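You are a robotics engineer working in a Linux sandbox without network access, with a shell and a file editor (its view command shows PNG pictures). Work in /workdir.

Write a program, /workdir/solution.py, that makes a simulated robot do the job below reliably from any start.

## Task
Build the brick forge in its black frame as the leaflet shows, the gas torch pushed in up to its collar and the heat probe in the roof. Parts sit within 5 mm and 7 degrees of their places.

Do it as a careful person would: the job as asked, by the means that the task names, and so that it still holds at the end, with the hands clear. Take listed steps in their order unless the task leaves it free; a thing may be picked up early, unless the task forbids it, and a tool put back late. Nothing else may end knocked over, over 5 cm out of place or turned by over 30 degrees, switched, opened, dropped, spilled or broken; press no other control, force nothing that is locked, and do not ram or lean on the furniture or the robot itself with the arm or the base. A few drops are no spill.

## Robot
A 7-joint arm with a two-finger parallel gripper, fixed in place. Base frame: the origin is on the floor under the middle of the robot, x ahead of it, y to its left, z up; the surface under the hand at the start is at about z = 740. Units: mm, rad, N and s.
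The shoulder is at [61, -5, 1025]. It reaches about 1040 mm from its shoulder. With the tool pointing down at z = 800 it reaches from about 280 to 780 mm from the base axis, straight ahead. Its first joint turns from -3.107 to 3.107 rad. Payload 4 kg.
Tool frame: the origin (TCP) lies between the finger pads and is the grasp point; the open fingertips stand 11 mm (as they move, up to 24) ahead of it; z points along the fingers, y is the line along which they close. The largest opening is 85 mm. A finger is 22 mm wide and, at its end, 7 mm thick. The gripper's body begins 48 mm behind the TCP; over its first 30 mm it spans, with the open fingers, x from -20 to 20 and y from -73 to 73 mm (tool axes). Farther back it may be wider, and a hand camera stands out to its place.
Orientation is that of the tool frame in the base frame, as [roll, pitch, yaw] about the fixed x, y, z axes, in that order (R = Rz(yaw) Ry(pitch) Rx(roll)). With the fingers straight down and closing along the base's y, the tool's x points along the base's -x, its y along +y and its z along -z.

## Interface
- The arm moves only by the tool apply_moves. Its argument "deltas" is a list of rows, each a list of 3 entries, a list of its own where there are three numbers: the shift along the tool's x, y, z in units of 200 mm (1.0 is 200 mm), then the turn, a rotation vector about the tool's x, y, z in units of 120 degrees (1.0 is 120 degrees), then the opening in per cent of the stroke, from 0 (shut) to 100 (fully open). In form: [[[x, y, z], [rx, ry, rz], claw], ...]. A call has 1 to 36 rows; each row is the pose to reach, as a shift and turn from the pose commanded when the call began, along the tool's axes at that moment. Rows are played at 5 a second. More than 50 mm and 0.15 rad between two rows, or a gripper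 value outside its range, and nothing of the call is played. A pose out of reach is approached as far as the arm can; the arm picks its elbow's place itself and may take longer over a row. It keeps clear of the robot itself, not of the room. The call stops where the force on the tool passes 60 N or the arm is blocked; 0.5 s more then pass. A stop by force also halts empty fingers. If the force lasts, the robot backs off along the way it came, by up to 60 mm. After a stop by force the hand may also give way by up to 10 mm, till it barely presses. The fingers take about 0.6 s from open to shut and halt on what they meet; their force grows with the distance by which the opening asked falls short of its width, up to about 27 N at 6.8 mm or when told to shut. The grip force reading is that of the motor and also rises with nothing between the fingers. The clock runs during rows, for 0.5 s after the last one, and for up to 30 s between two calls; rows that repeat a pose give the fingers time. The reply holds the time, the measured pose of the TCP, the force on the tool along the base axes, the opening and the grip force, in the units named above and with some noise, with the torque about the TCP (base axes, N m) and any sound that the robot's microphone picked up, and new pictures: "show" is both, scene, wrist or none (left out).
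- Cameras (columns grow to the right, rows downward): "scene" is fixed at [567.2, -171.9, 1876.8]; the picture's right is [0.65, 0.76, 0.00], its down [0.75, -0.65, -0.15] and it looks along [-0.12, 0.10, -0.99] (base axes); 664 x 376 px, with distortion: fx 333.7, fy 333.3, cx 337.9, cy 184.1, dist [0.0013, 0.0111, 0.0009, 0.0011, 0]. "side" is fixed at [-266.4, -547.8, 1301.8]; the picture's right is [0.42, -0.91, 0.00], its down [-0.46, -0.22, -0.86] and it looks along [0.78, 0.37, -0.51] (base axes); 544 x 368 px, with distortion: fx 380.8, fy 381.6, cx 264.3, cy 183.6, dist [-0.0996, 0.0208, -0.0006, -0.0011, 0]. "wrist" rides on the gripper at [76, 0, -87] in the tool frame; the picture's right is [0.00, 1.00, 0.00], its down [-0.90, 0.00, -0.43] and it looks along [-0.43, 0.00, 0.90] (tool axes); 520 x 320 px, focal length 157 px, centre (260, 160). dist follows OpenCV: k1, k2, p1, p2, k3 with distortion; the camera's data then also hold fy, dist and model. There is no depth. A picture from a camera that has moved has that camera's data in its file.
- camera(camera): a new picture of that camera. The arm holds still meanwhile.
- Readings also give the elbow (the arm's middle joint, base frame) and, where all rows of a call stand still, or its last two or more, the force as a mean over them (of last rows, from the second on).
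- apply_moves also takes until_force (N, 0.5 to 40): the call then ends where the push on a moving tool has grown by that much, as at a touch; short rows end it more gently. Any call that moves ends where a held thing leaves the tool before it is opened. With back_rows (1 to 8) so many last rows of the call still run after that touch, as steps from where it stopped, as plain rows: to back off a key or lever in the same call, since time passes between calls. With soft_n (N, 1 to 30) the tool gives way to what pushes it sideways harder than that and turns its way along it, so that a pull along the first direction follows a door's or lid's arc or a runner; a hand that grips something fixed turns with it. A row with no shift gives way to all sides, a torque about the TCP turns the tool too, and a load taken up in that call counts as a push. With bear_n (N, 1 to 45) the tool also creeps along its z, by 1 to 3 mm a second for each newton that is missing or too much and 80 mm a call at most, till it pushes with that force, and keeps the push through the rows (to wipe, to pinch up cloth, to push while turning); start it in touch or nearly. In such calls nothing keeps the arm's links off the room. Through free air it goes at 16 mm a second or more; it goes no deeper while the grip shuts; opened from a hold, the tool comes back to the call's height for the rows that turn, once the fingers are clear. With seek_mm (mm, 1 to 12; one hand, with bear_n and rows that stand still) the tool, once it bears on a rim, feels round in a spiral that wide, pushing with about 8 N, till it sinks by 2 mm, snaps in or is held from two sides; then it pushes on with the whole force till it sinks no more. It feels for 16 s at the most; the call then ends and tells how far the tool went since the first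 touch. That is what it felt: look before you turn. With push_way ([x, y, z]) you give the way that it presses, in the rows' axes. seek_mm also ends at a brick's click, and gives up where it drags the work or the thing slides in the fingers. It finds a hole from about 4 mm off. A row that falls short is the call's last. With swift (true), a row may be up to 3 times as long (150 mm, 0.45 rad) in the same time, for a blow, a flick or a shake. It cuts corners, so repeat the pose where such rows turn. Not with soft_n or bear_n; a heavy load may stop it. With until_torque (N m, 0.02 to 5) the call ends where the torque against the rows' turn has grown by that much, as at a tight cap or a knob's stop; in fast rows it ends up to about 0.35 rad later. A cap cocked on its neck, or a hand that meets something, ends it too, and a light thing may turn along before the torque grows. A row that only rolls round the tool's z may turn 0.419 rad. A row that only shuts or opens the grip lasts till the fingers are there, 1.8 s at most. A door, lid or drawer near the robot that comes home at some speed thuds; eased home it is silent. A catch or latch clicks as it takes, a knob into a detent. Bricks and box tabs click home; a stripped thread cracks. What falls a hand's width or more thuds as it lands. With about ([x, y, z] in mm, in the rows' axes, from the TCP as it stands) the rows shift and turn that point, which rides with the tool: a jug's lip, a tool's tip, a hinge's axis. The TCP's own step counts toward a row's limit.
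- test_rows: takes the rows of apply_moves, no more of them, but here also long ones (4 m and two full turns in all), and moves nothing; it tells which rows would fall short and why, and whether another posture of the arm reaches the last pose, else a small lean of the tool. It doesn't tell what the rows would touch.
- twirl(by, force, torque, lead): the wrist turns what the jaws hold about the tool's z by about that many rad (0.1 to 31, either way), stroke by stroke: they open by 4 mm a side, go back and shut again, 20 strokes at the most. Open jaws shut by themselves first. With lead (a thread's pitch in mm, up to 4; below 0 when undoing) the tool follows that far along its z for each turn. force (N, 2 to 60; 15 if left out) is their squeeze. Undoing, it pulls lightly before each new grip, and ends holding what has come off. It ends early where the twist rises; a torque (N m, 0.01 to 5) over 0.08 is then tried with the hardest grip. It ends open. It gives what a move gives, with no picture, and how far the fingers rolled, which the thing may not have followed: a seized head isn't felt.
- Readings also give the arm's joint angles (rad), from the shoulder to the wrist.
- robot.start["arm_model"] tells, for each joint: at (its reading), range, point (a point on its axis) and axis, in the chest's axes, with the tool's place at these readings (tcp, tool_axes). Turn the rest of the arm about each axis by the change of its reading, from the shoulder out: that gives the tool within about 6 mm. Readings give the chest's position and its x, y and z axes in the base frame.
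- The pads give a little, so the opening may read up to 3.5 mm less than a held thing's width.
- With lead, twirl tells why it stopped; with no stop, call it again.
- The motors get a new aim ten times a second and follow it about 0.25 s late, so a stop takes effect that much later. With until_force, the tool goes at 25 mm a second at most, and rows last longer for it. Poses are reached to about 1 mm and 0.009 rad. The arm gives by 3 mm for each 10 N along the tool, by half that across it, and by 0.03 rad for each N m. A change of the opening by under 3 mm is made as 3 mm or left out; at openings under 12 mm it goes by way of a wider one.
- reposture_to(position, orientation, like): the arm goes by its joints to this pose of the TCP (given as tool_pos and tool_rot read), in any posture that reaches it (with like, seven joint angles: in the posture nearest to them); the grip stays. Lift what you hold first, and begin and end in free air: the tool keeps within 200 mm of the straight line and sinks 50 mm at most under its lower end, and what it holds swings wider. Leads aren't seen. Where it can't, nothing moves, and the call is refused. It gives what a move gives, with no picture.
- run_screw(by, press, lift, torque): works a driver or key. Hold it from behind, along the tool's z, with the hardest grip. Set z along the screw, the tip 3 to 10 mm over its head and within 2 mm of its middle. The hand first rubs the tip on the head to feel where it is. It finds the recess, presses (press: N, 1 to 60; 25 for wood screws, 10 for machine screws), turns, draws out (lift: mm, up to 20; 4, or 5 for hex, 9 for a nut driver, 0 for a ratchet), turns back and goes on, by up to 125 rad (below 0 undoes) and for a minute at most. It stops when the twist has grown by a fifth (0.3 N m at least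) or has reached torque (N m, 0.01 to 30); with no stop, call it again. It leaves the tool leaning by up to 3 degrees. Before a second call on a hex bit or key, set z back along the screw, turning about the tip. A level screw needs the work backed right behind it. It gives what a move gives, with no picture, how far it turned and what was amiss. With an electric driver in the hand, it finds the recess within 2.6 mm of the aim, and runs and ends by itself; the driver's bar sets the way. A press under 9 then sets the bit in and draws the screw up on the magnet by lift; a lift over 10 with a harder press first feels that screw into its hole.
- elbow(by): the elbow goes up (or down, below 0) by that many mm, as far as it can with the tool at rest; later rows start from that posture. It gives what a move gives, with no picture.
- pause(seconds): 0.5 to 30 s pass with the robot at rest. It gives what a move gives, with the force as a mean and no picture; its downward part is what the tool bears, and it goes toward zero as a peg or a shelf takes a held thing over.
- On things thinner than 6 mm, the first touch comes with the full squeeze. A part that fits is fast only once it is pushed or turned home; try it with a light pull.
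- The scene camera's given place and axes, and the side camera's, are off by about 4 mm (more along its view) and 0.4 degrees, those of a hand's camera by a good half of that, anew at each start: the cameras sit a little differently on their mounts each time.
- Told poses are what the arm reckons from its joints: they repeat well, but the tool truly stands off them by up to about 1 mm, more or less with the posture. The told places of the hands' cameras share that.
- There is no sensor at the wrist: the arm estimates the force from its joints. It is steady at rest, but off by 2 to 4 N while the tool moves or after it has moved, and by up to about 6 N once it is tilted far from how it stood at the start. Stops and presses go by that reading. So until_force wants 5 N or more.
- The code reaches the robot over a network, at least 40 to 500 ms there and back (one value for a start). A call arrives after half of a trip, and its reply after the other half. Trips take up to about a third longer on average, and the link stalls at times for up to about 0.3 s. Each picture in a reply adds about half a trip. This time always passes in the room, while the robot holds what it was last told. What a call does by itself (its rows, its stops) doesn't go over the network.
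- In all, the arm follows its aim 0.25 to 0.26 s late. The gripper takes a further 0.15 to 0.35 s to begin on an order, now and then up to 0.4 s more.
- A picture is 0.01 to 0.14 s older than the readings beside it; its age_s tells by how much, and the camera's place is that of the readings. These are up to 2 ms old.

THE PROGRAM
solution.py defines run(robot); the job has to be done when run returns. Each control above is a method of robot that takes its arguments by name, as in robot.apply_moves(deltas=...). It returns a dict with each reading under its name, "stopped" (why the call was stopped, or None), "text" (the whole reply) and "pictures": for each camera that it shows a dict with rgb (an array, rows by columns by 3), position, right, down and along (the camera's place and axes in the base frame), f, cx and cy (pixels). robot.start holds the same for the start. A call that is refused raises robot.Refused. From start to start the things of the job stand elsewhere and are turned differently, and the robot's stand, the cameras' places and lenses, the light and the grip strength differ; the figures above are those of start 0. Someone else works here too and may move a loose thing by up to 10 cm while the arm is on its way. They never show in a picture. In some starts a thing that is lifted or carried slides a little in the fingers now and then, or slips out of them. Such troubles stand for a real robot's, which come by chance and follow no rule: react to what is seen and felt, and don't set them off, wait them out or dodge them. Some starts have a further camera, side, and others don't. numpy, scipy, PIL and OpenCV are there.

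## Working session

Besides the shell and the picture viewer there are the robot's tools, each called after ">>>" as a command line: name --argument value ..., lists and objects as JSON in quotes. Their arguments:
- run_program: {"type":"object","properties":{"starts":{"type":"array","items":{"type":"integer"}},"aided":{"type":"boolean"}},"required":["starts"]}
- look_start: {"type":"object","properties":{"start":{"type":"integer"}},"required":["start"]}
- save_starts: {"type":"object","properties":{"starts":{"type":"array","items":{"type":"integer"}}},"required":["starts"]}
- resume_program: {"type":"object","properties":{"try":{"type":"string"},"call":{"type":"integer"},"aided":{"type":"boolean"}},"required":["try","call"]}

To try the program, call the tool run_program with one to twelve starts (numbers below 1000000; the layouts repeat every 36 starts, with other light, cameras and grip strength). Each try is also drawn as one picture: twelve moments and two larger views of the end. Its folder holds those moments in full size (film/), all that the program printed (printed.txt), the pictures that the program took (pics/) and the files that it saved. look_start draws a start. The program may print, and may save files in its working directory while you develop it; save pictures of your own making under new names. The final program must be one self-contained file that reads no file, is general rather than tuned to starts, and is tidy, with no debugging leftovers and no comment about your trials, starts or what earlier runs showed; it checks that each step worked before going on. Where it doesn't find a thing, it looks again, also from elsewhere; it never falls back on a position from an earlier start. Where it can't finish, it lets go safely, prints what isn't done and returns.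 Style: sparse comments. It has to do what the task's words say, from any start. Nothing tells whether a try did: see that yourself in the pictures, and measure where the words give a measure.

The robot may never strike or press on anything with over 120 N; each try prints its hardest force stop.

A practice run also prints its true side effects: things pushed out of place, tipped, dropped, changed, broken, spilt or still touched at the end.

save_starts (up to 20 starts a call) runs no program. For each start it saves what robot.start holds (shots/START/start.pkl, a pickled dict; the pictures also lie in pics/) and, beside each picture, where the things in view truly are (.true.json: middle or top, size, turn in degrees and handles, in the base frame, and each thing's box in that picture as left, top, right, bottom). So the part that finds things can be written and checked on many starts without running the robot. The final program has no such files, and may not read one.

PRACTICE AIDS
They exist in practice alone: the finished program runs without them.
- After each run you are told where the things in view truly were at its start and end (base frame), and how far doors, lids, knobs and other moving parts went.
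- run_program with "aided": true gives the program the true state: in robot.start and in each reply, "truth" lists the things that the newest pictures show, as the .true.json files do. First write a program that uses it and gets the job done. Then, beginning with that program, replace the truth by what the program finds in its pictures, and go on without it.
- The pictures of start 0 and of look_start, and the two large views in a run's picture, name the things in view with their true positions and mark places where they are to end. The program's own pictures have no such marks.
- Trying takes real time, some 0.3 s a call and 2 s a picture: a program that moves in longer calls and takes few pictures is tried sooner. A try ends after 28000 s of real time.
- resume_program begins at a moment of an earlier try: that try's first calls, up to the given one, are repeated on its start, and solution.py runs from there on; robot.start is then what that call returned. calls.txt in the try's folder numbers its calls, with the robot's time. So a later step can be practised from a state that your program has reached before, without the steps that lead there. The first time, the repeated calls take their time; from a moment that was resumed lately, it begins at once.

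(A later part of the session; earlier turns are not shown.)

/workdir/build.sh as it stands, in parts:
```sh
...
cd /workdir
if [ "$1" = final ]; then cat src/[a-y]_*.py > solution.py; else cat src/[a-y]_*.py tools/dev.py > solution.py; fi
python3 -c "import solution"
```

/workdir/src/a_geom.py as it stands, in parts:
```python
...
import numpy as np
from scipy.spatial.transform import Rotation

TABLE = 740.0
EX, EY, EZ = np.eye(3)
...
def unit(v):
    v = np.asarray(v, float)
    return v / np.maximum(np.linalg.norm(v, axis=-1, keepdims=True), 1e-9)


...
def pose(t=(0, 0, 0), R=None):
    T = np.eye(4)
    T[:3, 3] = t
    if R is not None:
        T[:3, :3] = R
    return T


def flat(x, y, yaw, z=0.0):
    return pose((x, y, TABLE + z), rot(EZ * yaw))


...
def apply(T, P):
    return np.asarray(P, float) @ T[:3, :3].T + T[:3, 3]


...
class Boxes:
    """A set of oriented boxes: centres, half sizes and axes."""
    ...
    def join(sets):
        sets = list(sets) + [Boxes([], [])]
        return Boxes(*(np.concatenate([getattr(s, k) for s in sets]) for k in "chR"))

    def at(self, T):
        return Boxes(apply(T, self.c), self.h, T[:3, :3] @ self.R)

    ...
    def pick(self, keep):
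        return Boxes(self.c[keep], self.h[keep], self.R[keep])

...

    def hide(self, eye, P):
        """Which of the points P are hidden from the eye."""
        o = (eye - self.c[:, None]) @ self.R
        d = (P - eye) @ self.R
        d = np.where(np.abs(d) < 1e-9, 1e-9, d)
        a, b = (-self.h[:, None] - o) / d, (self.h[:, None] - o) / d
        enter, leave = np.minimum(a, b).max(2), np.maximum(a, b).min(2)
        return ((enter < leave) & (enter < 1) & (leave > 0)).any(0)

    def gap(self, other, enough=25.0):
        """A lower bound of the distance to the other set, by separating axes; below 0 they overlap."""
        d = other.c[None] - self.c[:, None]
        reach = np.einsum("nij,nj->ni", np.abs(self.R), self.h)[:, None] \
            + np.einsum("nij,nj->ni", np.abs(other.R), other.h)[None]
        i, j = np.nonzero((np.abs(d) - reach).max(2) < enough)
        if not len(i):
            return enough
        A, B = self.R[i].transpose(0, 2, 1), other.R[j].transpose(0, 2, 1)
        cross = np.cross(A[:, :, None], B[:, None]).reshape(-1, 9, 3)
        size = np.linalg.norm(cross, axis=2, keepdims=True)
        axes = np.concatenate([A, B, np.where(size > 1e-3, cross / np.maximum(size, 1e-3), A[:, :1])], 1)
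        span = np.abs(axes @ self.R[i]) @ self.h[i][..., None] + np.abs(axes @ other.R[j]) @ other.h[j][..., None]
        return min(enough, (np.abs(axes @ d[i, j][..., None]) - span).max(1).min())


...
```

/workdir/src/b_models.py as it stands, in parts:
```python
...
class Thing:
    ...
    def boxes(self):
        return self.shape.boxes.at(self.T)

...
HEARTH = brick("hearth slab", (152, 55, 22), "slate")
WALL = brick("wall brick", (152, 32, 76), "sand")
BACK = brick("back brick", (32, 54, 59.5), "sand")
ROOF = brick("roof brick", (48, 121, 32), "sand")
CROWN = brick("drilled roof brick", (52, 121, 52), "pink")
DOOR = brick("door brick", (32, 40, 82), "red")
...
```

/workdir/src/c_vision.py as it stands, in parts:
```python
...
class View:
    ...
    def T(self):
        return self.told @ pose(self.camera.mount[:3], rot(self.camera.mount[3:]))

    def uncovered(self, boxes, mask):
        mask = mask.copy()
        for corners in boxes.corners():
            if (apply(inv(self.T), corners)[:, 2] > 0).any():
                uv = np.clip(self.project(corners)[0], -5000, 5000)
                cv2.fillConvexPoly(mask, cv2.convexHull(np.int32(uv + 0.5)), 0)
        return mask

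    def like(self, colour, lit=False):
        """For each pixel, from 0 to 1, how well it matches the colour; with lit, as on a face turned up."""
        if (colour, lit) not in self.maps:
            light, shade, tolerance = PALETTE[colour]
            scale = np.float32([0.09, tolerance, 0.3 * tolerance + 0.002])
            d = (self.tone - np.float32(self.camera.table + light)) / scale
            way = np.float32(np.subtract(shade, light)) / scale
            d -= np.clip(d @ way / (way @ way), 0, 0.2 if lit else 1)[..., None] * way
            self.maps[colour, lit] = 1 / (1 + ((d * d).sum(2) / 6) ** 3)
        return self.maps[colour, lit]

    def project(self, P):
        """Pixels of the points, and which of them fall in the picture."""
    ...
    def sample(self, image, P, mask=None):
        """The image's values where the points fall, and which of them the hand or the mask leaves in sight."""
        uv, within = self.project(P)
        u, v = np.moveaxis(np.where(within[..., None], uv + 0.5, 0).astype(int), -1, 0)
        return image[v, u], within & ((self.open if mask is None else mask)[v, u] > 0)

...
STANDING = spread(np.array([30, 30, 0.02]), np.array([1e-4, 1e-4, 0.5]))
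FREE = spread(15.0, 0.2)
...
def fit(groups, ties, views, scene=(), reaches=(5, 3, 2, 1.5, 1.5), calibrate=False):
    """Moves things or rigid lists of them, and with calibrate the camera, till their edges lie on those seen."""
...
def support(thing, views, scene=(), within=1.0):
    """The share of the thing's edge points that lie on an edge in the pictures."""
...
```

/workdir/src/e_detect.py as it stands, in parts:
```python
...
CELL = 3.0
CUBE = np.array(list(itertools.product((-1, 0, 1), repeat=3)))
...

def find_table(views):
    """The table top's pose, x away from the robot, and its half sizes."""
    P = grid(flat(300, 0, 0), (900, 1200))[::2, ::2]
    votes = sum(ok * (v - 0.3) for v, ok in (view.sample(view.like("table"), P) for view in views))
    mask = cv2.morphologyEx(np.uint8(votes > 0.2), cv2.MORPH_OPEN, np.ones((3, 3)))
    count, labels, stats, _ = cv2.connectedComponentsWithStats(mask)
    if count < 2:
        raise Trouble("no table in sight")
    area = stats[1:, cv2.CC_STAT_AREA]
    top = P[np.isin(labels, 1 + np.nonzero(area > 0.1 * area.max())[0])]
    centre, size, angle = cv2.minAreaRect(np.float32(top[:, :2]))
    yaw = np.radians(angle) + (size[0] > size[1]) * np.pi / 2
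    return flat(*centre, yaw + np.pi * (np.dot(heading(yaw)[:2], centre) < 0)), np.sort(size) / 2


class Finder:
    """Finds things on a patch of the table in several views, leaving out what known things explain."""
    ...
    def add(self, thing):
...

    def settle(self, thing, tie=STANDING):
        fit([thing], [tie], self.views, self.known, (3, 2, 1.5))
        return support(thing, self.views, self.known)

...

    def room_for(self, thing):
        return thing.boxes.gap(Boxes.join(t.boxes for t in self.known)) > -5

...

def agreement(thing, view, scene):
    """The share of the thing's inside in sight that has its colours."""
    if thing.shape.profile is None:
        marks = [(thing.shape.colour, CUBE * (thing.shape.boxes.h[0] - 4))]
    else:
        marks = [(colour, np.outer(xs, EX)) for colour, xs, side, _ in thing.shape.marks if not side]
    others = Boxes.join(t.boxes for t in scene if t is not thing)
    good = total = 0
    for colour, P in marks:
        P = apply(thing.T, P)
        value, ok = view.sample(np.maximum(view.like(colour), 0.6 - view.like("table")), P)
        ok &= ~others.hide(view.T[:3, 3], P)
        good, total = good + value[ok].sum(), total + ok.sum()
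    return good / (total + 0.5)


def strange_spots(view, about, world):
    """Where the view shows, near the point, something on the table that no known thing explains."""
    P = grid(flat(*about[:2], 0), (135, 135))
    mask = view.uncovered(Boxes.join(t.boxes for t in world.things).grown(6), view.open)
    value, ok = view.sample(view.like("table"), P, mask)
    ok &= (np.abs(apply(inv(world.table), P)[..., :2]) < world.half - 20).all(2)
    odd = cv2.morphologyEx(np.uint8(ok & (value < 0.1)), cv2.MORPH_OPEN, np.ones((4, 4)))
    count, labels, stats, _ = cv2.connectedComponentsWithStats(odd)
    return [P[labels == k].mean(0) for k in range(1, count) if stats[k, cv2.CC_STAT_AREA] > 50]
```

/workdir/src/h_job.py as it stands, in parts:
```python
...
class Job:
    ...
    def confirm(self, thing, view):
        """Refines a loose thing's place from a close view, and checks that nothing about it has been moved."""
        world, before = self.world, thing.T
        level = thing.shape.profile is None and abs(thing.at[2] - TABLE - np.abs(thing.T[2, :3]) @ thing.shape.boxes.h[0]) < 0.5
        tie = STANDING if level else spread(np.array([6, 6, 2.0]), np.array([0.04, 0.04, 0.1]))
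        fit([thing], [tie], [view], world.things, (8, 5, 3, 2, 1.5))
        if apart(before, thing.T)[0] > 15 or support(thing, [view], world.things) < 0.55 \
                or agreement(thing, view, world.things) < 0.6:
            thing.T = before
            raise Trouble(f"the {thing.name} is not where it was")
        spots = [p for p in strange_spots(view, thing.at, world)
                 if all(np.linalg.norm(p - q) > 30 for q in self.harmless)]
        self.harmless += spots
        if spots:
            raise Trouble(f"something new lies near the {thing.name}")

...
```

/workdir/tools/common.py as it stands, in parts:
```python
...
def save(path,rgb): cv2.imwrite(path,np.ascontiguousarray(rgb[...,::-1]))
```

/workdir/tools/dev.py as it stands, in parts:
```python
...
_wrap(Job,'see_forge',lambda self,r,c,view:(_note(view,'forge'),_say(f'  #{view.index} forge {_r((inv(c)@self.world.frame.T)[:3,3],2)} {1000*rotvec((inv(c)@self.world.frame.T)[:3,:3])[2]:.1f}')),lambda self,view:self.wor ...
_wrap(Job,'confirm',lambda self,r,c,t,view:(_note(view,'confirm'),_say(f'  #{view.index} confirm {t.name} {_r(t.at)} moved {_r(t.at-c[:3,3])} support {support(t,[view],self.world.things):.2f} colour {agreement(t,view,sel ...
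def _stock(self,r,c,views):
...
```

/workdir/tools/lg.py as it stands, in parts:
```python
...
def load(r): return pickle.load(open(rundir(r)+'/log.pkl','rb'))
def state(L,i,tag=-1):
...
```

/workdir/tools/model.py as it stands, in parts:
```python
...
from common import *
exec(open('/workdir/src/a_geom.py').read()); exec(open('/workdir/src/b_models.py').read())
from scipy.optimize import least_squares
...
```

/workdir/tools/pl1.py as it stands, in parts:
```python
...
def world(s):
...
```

View /tmp/s.png

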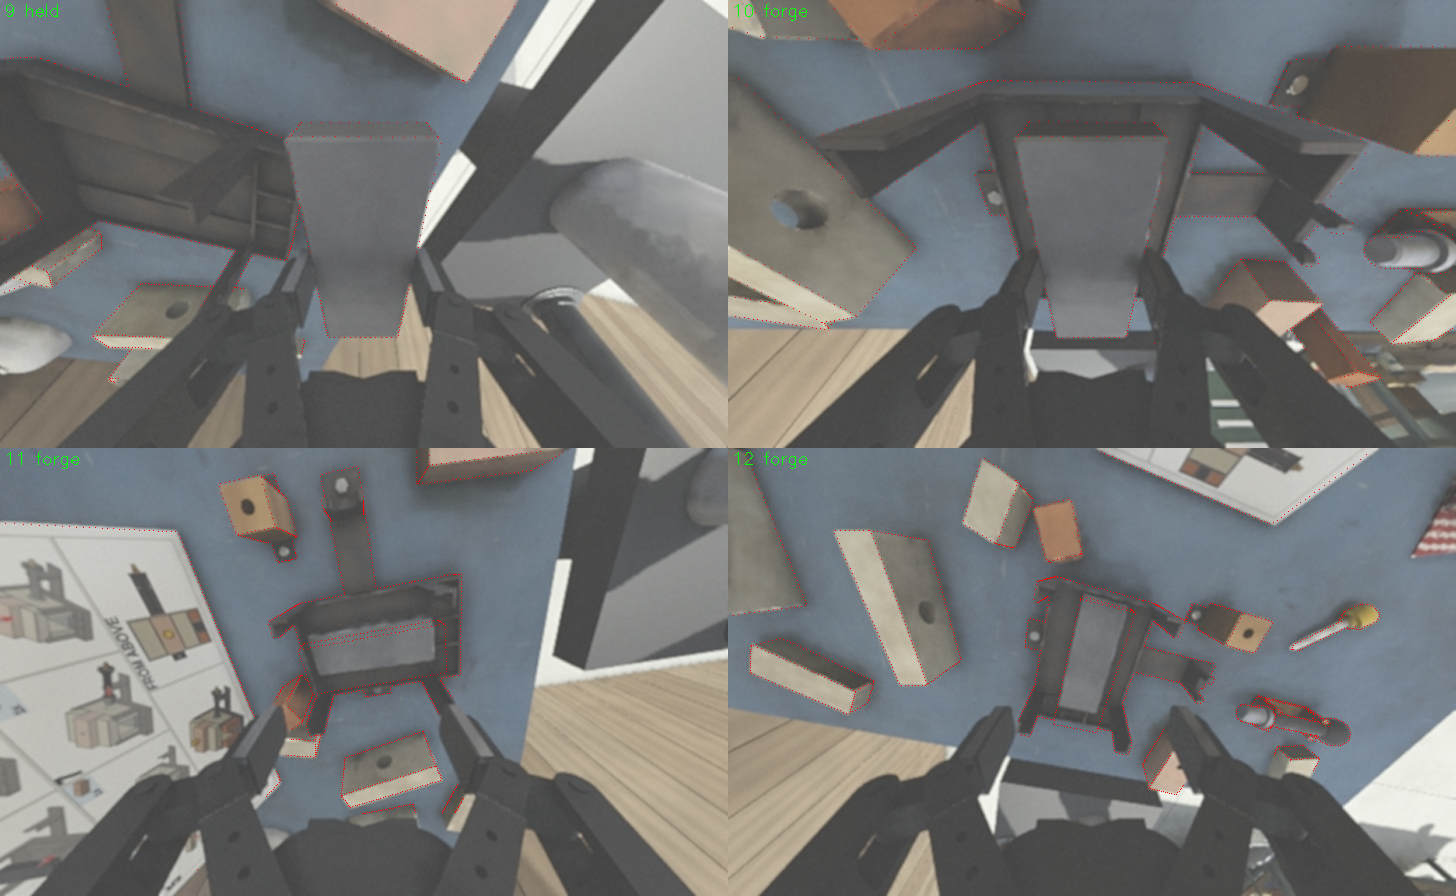

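```bash
cd /workdir; python3 - <<'E'
p='src/a_geom.py'; s=open(p).read()
s=s.replace('from scipy.spatial','from scipy import ndimage\nfrom scipy.spatial')
old=s[s.index('    def hide(self, eye, P):'):s.index('    def gap(self')]
new='''    def entry(self, eye, P):
        """How far along the way from the eye to each point, as a share of it, the first box begins."""
        o = (eye - self.c[:, None]) @ self.R
        d = (P - eye) @ self.R
        d = np.where(np.abs(d) < 1e-9, 1e-9, d)
        a, b = (-self.h[:, None] - o) / d, (self.h[:, None] - o) / d
        enter, leave = np.minimum(a, b).max(2), np.maximum(a, b).min(2)
        return np.where((enter < leave) & (leave > 0), enter, np.inf).min(0, initial=np.inf)

    def hide(self, eye, P):
        return self.entry(eye, P) < 1

'''
s=s.replace(old,new)
open(p,'w').write(s)
p='src/c_vision.py'; s=open(p).read()
s=s.replace('''    def like(self, colour''','''    def depths(self, boxes):
        """For each pixel the distance to the nearest of the boxes."""
        depth, eye = np.full(self.open.shape, 1e4, np.float32), self.T[:3, 3]
        for k in range(len(boxes.c)):
            v, u = np.nonzero(self.uncovered(boxes.pick([k]), self.open) < self.open)
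            rays = unit(np.column_stack([(np.column_stack([u, v]) - self.centre) / self.focal, np.ones(len(u))]))
            depth[v, u] = np.minimum(depth[v, u], boxes.pick([k]).entry(eye, apply(self.T, rays)))
        return depth

    def like(self, colour''')
open(p,'w').write(s)
p='src/e_detect.py'; s=open(p).read()
s=s.replace('''    def room_for(self''','''    def volume(self, colour):
        """From 0 to 1, for a lattice over the table, how well the views agree on the colour."""
        P = self.P[::2, ::2, None] + np.arange(0, 200, 2 * CELL)[:, None] * EZ
        solid = Boxes.join(t.boxes for t in self.known)
        total, weight = 0.1, 0.5
        for view, mask in zip(self.views, self.masks):
            image = np.dstack([view.like(colour) * np.where(mask, 1, 0.55), view.depths(solid)])
            values, ok = view.sample(image, P)
            w = (ok & (np.linalg.norm(P - view.T[:3, 3], axis=-1) < values[..., 1])) * (1.6 - values[..., 0])
            total, weight = total + w * values[..., 0], weight + w
        return total / weight

    def tumbled(self, shape):
        """A brick in any attitude: random steps fit it into the volume of its colour, then to its edges."""
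        volume, step, rng = self.volume(shape.colour), 2 * CELL, np.random.default_rng(0)
        half = shape.boxes.h[0] - 2
        inside = np.array(list(itertools.product(*(np.linspace(-h, h, 2 + int(h / 9)) for h in half)))) / step
        blurred, starts = ndimage.gaussian_filter(volume, 2.0), []
        for _ in range(3):
            peak = np.array(np.unravel_index(blurred.argmax(), blurred.shape))
            starts += [peak] * 16
            blurred[tuple(slice(max(0, i - 10), i + 11) for i in peak)] = 0
        c, R = np.array(starts, float), Rotation.from_quat(rng.normal(size=(len(starts), 4))).as_matrix()
        for size in np.geomspace(1, 0.04, 36):
            d = rng.normal(size=(24, len(c), 6)) * size * (np.arange(24) > 0)[:, None, None]
            c = c + 2.5 * d[..., :3]
            R = R @ Rotation.from_rotvec((d[..., 3:] * 0.006 * (half + 25)).reshape(-1, 3)).as_matrix().reshape(24, -1, 3, 3)
            points = c[..., None] + R @ inside.T
            scores = ndimage.map_coordinates(volume, np.moveaxis(points, 2, 0), order=1, cval=-0.5).mean(2)
            best = scores.argmax(0), np.arange(scores.shape[1])
            c, R, scores = c[best], R[best], scores[best]
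        origin, tries = pose(self.P[0, 0], self.T[:3, :3]), []
        for k in np.argsort(-scores)[:10]:
            thing = Thing(shape, origin @ pose(c[k] * step, R[k]))
            if scores[k] > 0.35:
                tries.append((scores[k] * 0.5 + self.settle(thing, FREE, (4, 3, 2, 1.5, 1.5)), thing))
        score, thing = max((t for t in tries if self.room_for(t[1])), key=lambda t: t[0], default=(0, None))
        self.score = score
        return [self.add(thing)] if score > 0.8 else []

    def room_for(self''')
s=s.replace('''    def settle(self, thing, tie=STANDING):
        fit([thing], [tie], self.views, self.known, (3, 2, 1.5))''','''    def settle(self, thing, tie=STANDING, reaches=(3, 2, 1.5)):
        fit([thing], [tie], self.views, self.known, reaches)''')
open(p,'w').write(s)
E
cd tools; cat > t1.py <<'E'
from lg import *
import time
def setup(r,idx,ref):
    L=load(r); v,th,n=state(L,ref); V=[View(L[i],v.camera,L[i]['tool'],L[i]['opening']) for i in idx]
    return L,V,[t for t in th if t.name!='clutter'],n
def test(r,idx,ref,shape,drop=None):
    L,V,th,n=setup(r,idx,ref)
    gone=[t for t in th if t.shape is shape][:1]
    F=Finder(V,*n['board'],[t for t in th if t not in gone]); t0=time.time()
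    got=F.tumbled(shape)
    tr=[x for i in idx for x in L[i]['truth'] if shape.name in x['name']]
    if got:
        g=got[0]; x=min(tr,key=lambda x:np.linalg.norm(g.at-x['centre']))
        print(r,shape.name,f'score {F.score:.2f} sup {support(g,V,F.known):.2f}',np.round(g.at-x['centre'],1),np.round(g.T[2,:3],2),x['tilt'],f'{time.time()-t0:.1f}s')
    else: print(r,shape.name,'none',round(F.score,2))
if __name__=='__main__':
    test('010',range(14,19),13,HEARTH)
    test('013',range(11,19),10,HEARTH)
    test('013',range(14,19),10,HEARTH)
    for s in (WALL,BACK,ROOF,CROWN,DOOR): test('013',range(11,19),10,s)
    for s in (WALL,BACK,ROOF,CROWN,DOOR): test('010',range(14,19),13,s)
    for s in (HEARTH,WALL,BACK,ROOF,DOOR):
        L,V,th,n=setup('013',range(11,19),18); F=Finder(V,*n['board'],th+([Thing(HEARTH,flat(472,109,0,30))])); print(s.name,len(F.tumbled(s)),round(F.score,2))
E
python3 t1.py
```

```text
010 hearth slab score 0.86 sup 0.49 [-2.   1.3 23. ] [ 0.01 -0.72  0.69] 0 2.4s
013 hearth slab none 0.6
013 hearth slab none 0.66
013 wall brick score 1.39 sup 0.97 [0.8 0.1 0.9] [ 0.   -0.01  1.  ] 0 3.7s
013 back brick score 1.30 sup 0.93 [ 0.7 -0.1  0.4] [ 0.   -0.02  1.  ] 0 3.2s
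013 roof brick score 1.36 sup 0.97 [ 0.5  0.5 -0.1] [ 0.02 -0.    1.  ] 0 3.1s
013 drilled roof brick score 1.30 sup 0.93 [1.  0.9 0.4] [-0. -0. -1.] 0 3.5s
013 door brick score 1.27 sup 0.90 [0.5 0.7 0.2] [ 0.   -0.01  1.  ] 0 3.1s
010 wall brick score 1.34 sup 0.97 [-0.4  0.6  1.3] [-0.    0.01  1.  ] 0 2.3s
010 back brick none 0.77
010 roof brick score 0.86 sup 0.53 [ 0.1 -1.5  7.3] [-0.32  0.    0.95] 0 1.7s
010 drilled roof brick score 1.33 sup 0.97 [-0.3  1.1  1.6] [ 0.01 -0.01 -1.  ] 0 2.0s
010 door brick score 1.25 sup 0.97 [ 0.4 -0.1  0.4] [ 0. -0.  1.] 0 1.6s
hearth slab 0 0.46
wall brick 0 0.69
back brick 0 0.63
roof brick 0 0.72
door brick 0 0
```

```bash
cd /workdir/tools; cat > t2.py <<'E'
from t1 import *
rows=[]
for r,idx,ref in (('013',[11,12,13,16],10),('010',[15,17,18,16],13)):
    L,V,th,n=setup(r,idx,ref)
    fr=th[0]; F=Finder(V,*n['board'],[t for t in th if t.shape is not HEARTH]); a=[];b=[]
    for v,m in zip(V,F.masks):
        u,w=np.int32(v.project(fr.at[None])[0][0]); u=np.clip(u,65,455); w=np.clip(w,55,265)
        c=lambda im:cv2.resize(im[w-55:w+55,u-65:u+65],None,fx=3,fy=3,interpolation=cv2.INTER_NEAREST)
        a.append(c(np.uint8(255*(v.rgb/255)**.7))); b.append(c(np.uint8(255*np.dstack([v.like('iron'),v.like('slate'),m*.6]))))
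        for name,p in (('hearth',(0,0,38)),('ledge',(0,45,19.5)),('ledge',(0,-45,19.5)),('porch',(-97,0,14)),('foot',(0,-110,4))):
            print(r,name,np.round(v.sample(cv2.blur(v.tone,(3,3)),apply(fr.T,[p]))[0][0]-v.camera.table,2),end=' ')
        print()
    rows+=[np.hstack(a),np.hstack(b)]
save('/tmp/s.png',np.vstack(rows))
E
python3 t2.py
```

```text
013 hearth [-0.04  0.19 -0.01] 013 ledge [-0.47  0.24 -0.  ] 013 ledge [-0.41  0.24 -0.01] 013 porch [-0.47  0.28 -0.01] 013 foot [-0.32  0.23 -0.  ] 
013 hearth [-0.01  0.19 -0.02] 013 ledge [-0.35  0.24 -0.01] 013 ledge [-0.39  0.24 -0.  ] 013 porch [-0.05  0.2  -0.01] 013 foot [-0.27  0.23 -0.01] 
013 hearth [-0.    0.19 -0.01] 013 ledge [-0.38  0.25 -0.01] 013 ledge [-0.4   0.23 -0.01] 013 porch [-0.45  0.26 -0.01] 013 foot [-0.3   0.24 -0.01] 
013 hearth [-0.52  0.22 -0.  ] 013 ledge [-0.58  0.22 -0.  ] 013 ledge [-0.57  0.22 -0.01] 013 porch [-0.38  0.28 -0.01] 013 foot [-0.53  0.2  -0.01] 
010 hearth [ 0.07  0.19 -0.01] 010 ledge [-0.26  0.23 -0.01] 010 ledge [-0.27  0.22 -0.01] 010 porch [-0.34  0.26 -0.01] 010 foot [-0.57  0.19 -0.01] 
010 hearth [ 0.03  0.18 -0.  ] 010 ledge [-0.31  0.22 -0.01] 010 ledge [-0.29  0.22 -0.01] 010 porch [-0.36  0.24 -0.01] 010 foot [-0.39  0.41  0.03] 
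010 hearth [-0.43  0.19 -0.01] 010 ledge [-0.39  0.22  0.  ] 010 ledge [-0.31  0.24 -0.01] 010 porch [-0.36  0.21 -0.01] 010 foot [-0.32  0.21 -0.01] 
010 hearth [ 0.11  0.19 -0.  ] 010 ledge [-0.28  0.23 -0.01] 010 ledge [-0.26  0.23 -0.01] 010 porch [-0.48  0.22 -0.01] 010 foot [-0.52  0.21 -0.01] 
```

View /tmp/s.png

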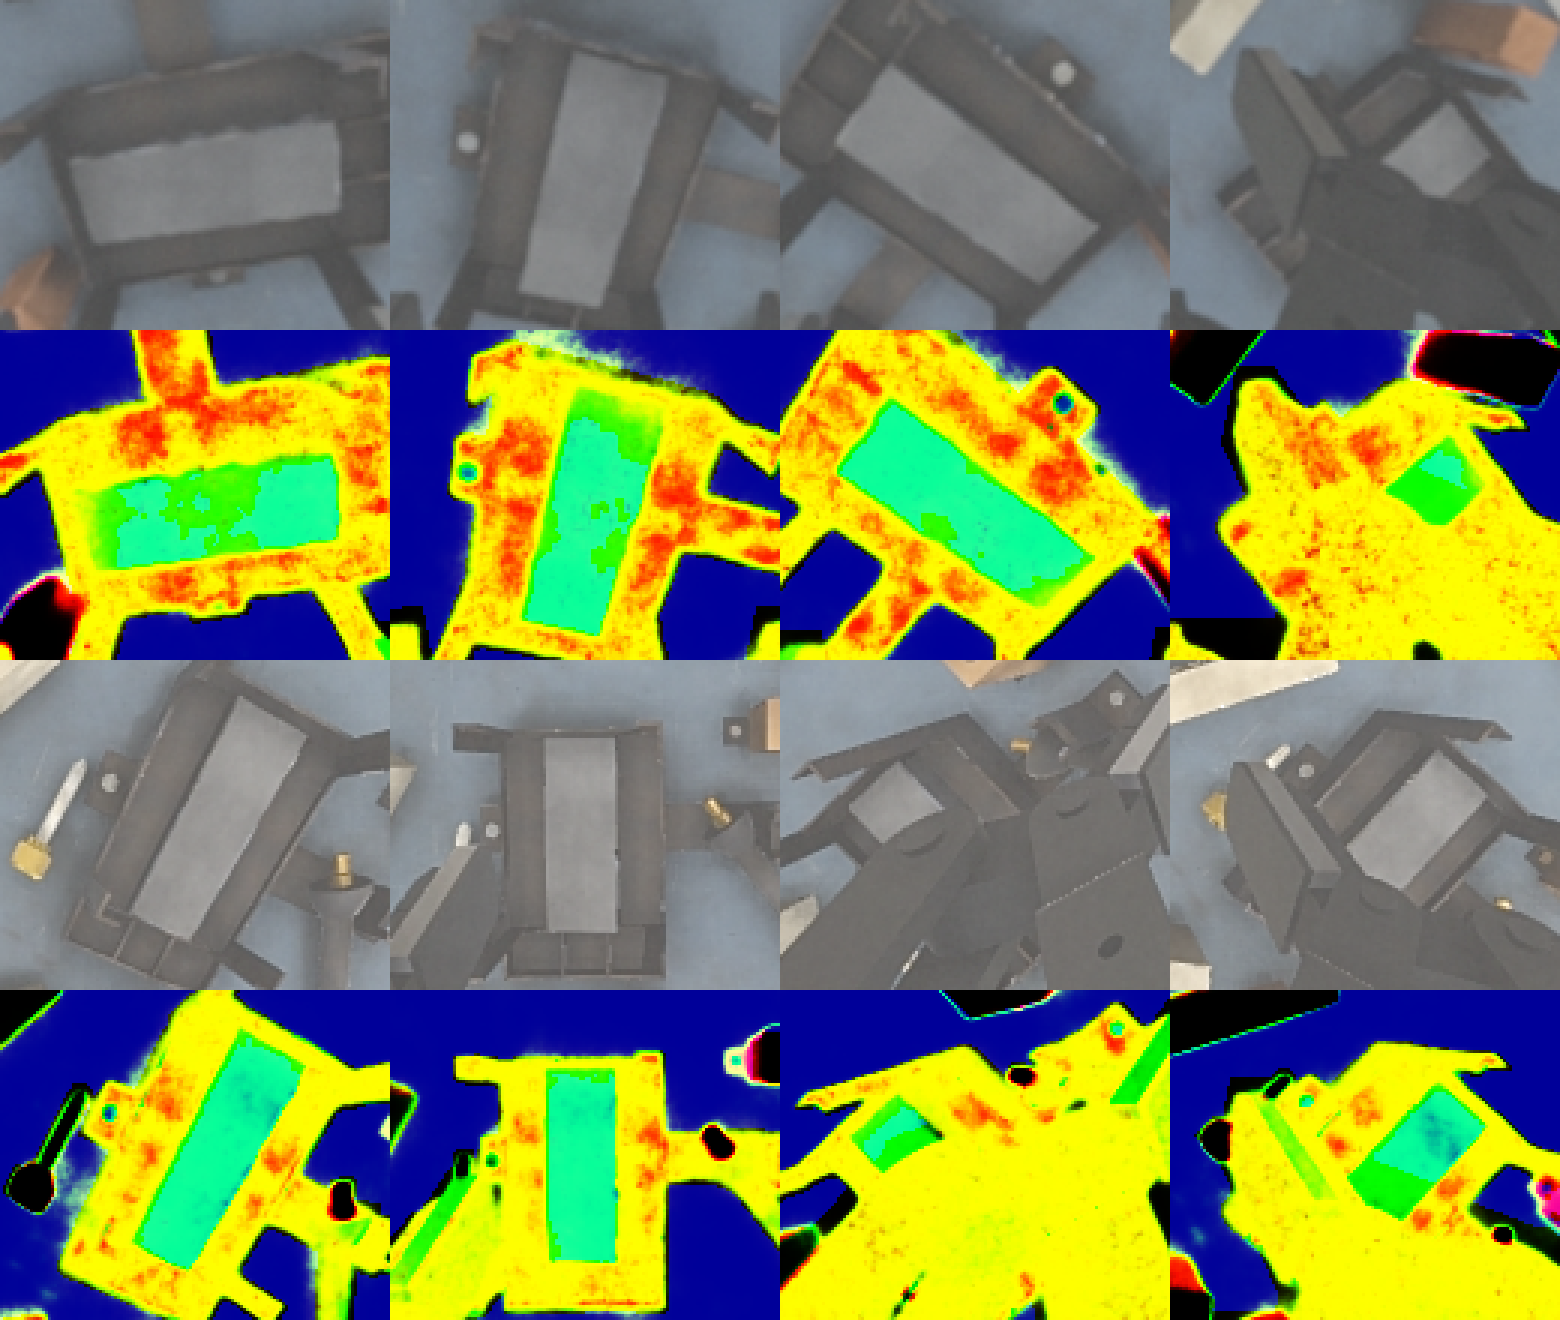

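```bash
cd /workdir; python3 - <<'E'
p='src/e_detect.py'; s=open(p).read()
old=s[s.index('    def volume(self'):s.index('    def room_for(self')]
new='''    def evidence(self, colour):
        """For each view and pixel: how well a side fits there, how well a top does, and how far known things are."""
        solid, images = Boxes.join(t.boxes for t in self.known), []
        for view, mask in zip(self.views, self.masks):
            like, lit = view.like(colour), view.like(colour, True)
            side, top = np.where(mask, [1.6 * like - 1, 0.7 * lit + 1.1 * like - 1], [like - 1, 0.5 * lit + 0.6 * like - 1])
            images.append(np.dstack([side, top, view.depths(solid)]))
        return images

    def weigh(self, images, P):
        """For each view the evidence for a side and a top at the points, and the way to the camera."""
        for view, image in zip(self.views, images):
            values, ok = view.sample(image, P)
            ray = view.T[:3, 3] - P
            far = np.linalg.norm(ray, axis=-1)
            ok &= far < values[..., 2] + 1
            yield values[..., 0] * ok, values[..., 1] * ok, ray / far[..., None]

    def tumbled(self, shape):
        """A brick in any attitude: random steps fit its faces to its colour, from where the views agree on that."""
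        images, rng, half = self.evidence(shape.colour), np.random.default_rng(0), shape.boxes.h[0]
        lattice = self.P[::3, ::3, None] + np.arange(5, 190, 3 * CELL)[:, None] * EZ
        agreed = ndimage.gaussian_filter(sum(np.maximum(side, top) for side, top, _ in self.weigh(images, lattice)), 1.2)
        centres = []
        for _ in range(3):
            peak = lattice.reshape(-1, 3)[agreed.argmax()]
            agreed[np.linalg.norm(lattice - peak, axis=-1) < 60] = -np.inf
            centres += [peak] * 16
        Q, N, area = face_points(half)
        c, R = np.array(centres), Rotation.from_quat(rng.normal(size=(len(centres), 4))).as_matrix()
        for size in np.geomspace(1, 0.05, 40):
            d = rng.normal(size=(16, len(c), 6)) * size * (np.arange(16) > 0)[:, None, None]
            turns = Rotation.from_rotvec((d[..., 3:] * 0.006 * (half + 25)).reshape(-1, 3)).as_matrix()
            c, R = c + 13 * d[..., :3], R @ turns.reshape(16, -1, 3, 3)
            P, normals = c[..., None, :] + Q @ R.swapaxes(2, 3), N @ R.swapaxes(2, 3)
            up = np.clip((normals[..., 2] - 0.5) / 0.3, 0, 1)
            scores = sum((side + up * (top - side)) * np.maximum((normals * ray).sum(-1), 0)
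                         for side, top, ray in self.weigh(images, P))
            scores = (scores - np.maximum(TABLE - P[..., 2], 0)) @ area
            chains = np.argsort(-scores.max(0))[:int(10 + 50 * size)]
            c, R = (x[scores.argmax(0)[chains], chains] for x in (c, R))
        return self.best_of([Thing(shape, pose(*start)) for start in zip(c, R)])

    def best_of(self, things):
        """Fits each of the guesses to the edges, and gives the best if it is good enough."""
        tries = [(self.settle(t, FREE, (4, 3, 2, 1.5, 1.5)) + 0.3 * agreement(t, self.views, self.known), t) for t in things]
        score, thing = max((t for t in tries if self.room_for(t[1])), key=lambda t: t[0], default=(0, None))
        self.score = score
        return [self.add(thing)] if score > 0.85 else []

'''
s=s.replace(old,new)
s=s.replace('''def find_table(views):''','''def face_points(half):
    """Points spread over the faces of a box, their normals, and the share of its surface that each stands for."""
    rows = []
    for k, sign in itertools.product(range(3), (-1, 1)):
        counts = [1 if j == k else 3 + int(h / 30) for j, h in enumerate(half)]
        for p in itertools.product(*((2 * np.arange(n) + 1.0) / n - 1 for n in counts)):
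            normal = np.eye(3)[k] * sign
            rows.append([*(p + normal) * half, *normal, 1 / half[k] / np.prod(counts)])
    rows = np.array(rows)
    return rows[:, :3], rows[:, 3:6], rows[:, 6] / rows[:, 6].sum()


def find_table(views):''')
old=s[s.index('def agreement('):s.index('def strange_spots')]
new='''def agreement(thing, views, scene):
    """The share of the thing's inside in sight that has its colours."""
    if thing.shape.profile is None:
        marks = [(thing.shape.colour, CUBE * (thing.shape.boxes.h[0] - 4))]
    else:
        marks = [(colour, np.outer(xs, EX)) for colour, xs, side, _ in thing.shape.marks if not side]
    others = Boxes.join(t.boxes for t in scene if t is not thing)
    good = total = 0
    for view, (colour, P) in itertools.product(views, marks):
        P = apply(thing.T, P)
        value, ok = view.sample(np.maximum(view.like(colour), 0.6 - view.like("table")), P)
        ok &= ~others.hide(view.T[:3, 3], P)
        good, total = good + value[ok].sum(), total + ok.sum()
    return good / (total + 0.5)


'''
s=s.replace(old,new)
open(p,'w').write(s)
p='src/h_job.py'; s=open(p).read()
s=s.replace('agreement(thing, view, world.things)','agreement(thing, [view], world.things)')
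open(p,'w').write(s)
p='tools/dev.py'; s=open(p).read()
s=s.replace('agreement(t,view,','agreement(t,[view],')
open(p,'w').write(s)
E
cd tools; python3 t1.py
```

```text
010 hearth slab score 1.23 sup 0.93 [-0.5  0.8  0.9] [0.01 0.01 1.  ] 0 3.3s
013 hearth slab score 1.15 sup 0.85 [0.2 0.7 0.2] [ 0.06  0.02 -1.  ] 4 5.3s
013 hearth slab score 1.18 sup 0.89 [0.1 0.7 0.1] [-0.06 -0.02 -1.  ] 4 3.0s
013 wall brick score 1.26 sup 0.97 [0.9 0.1 0.9] [ 0.   -0.01  1.  ] 0 6.1s
013 back brick score 1.22 sup 0.93 [ 0.7 -0.1  0.4] [ 0.    0.02 -1.  ] 0 4.2s
013 roof brick score 1.25 sup 0.97 [ 0.6  0.5 -0.1] [ 0.02  0.   -1.  ] 0 4.9s
013 drilled roof brick score 1.21 sup 0.93 [1.  0.9 0.4] [-1.  0. -0.] 0 5.0s
013 door brick score 1.19 sup 0.90 [0.5 0.6 0.2] [ 0. -0.  1.] 0 4.6s
010 wall brick score 1.24 sup 0.97 [-0.4  0.6  1.3] [-0.    0.01  1.  ] 0 3.8s
010 back brick none 0.73
010 roof brick score 1.08 sup 0.83 [0.2 0.2 1.1] [-0.   -0.01 -1.  ] 0 3.1s
010 drilled roof brick score 1.23 sup 0.97 [-0.3  1.1  1.6] [1.   0.   0.01] 0 3.4s
010 door brick score 1.21 sup 0.96 [ 0.2 -0.2  0.2] [ 0.  0. -1.] 0 2.6s
hearth slab 0 0.42
wall brick 0 0.82
back brick 0 0.74
roof brick 0 0.78
door brick 0 0.0
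```

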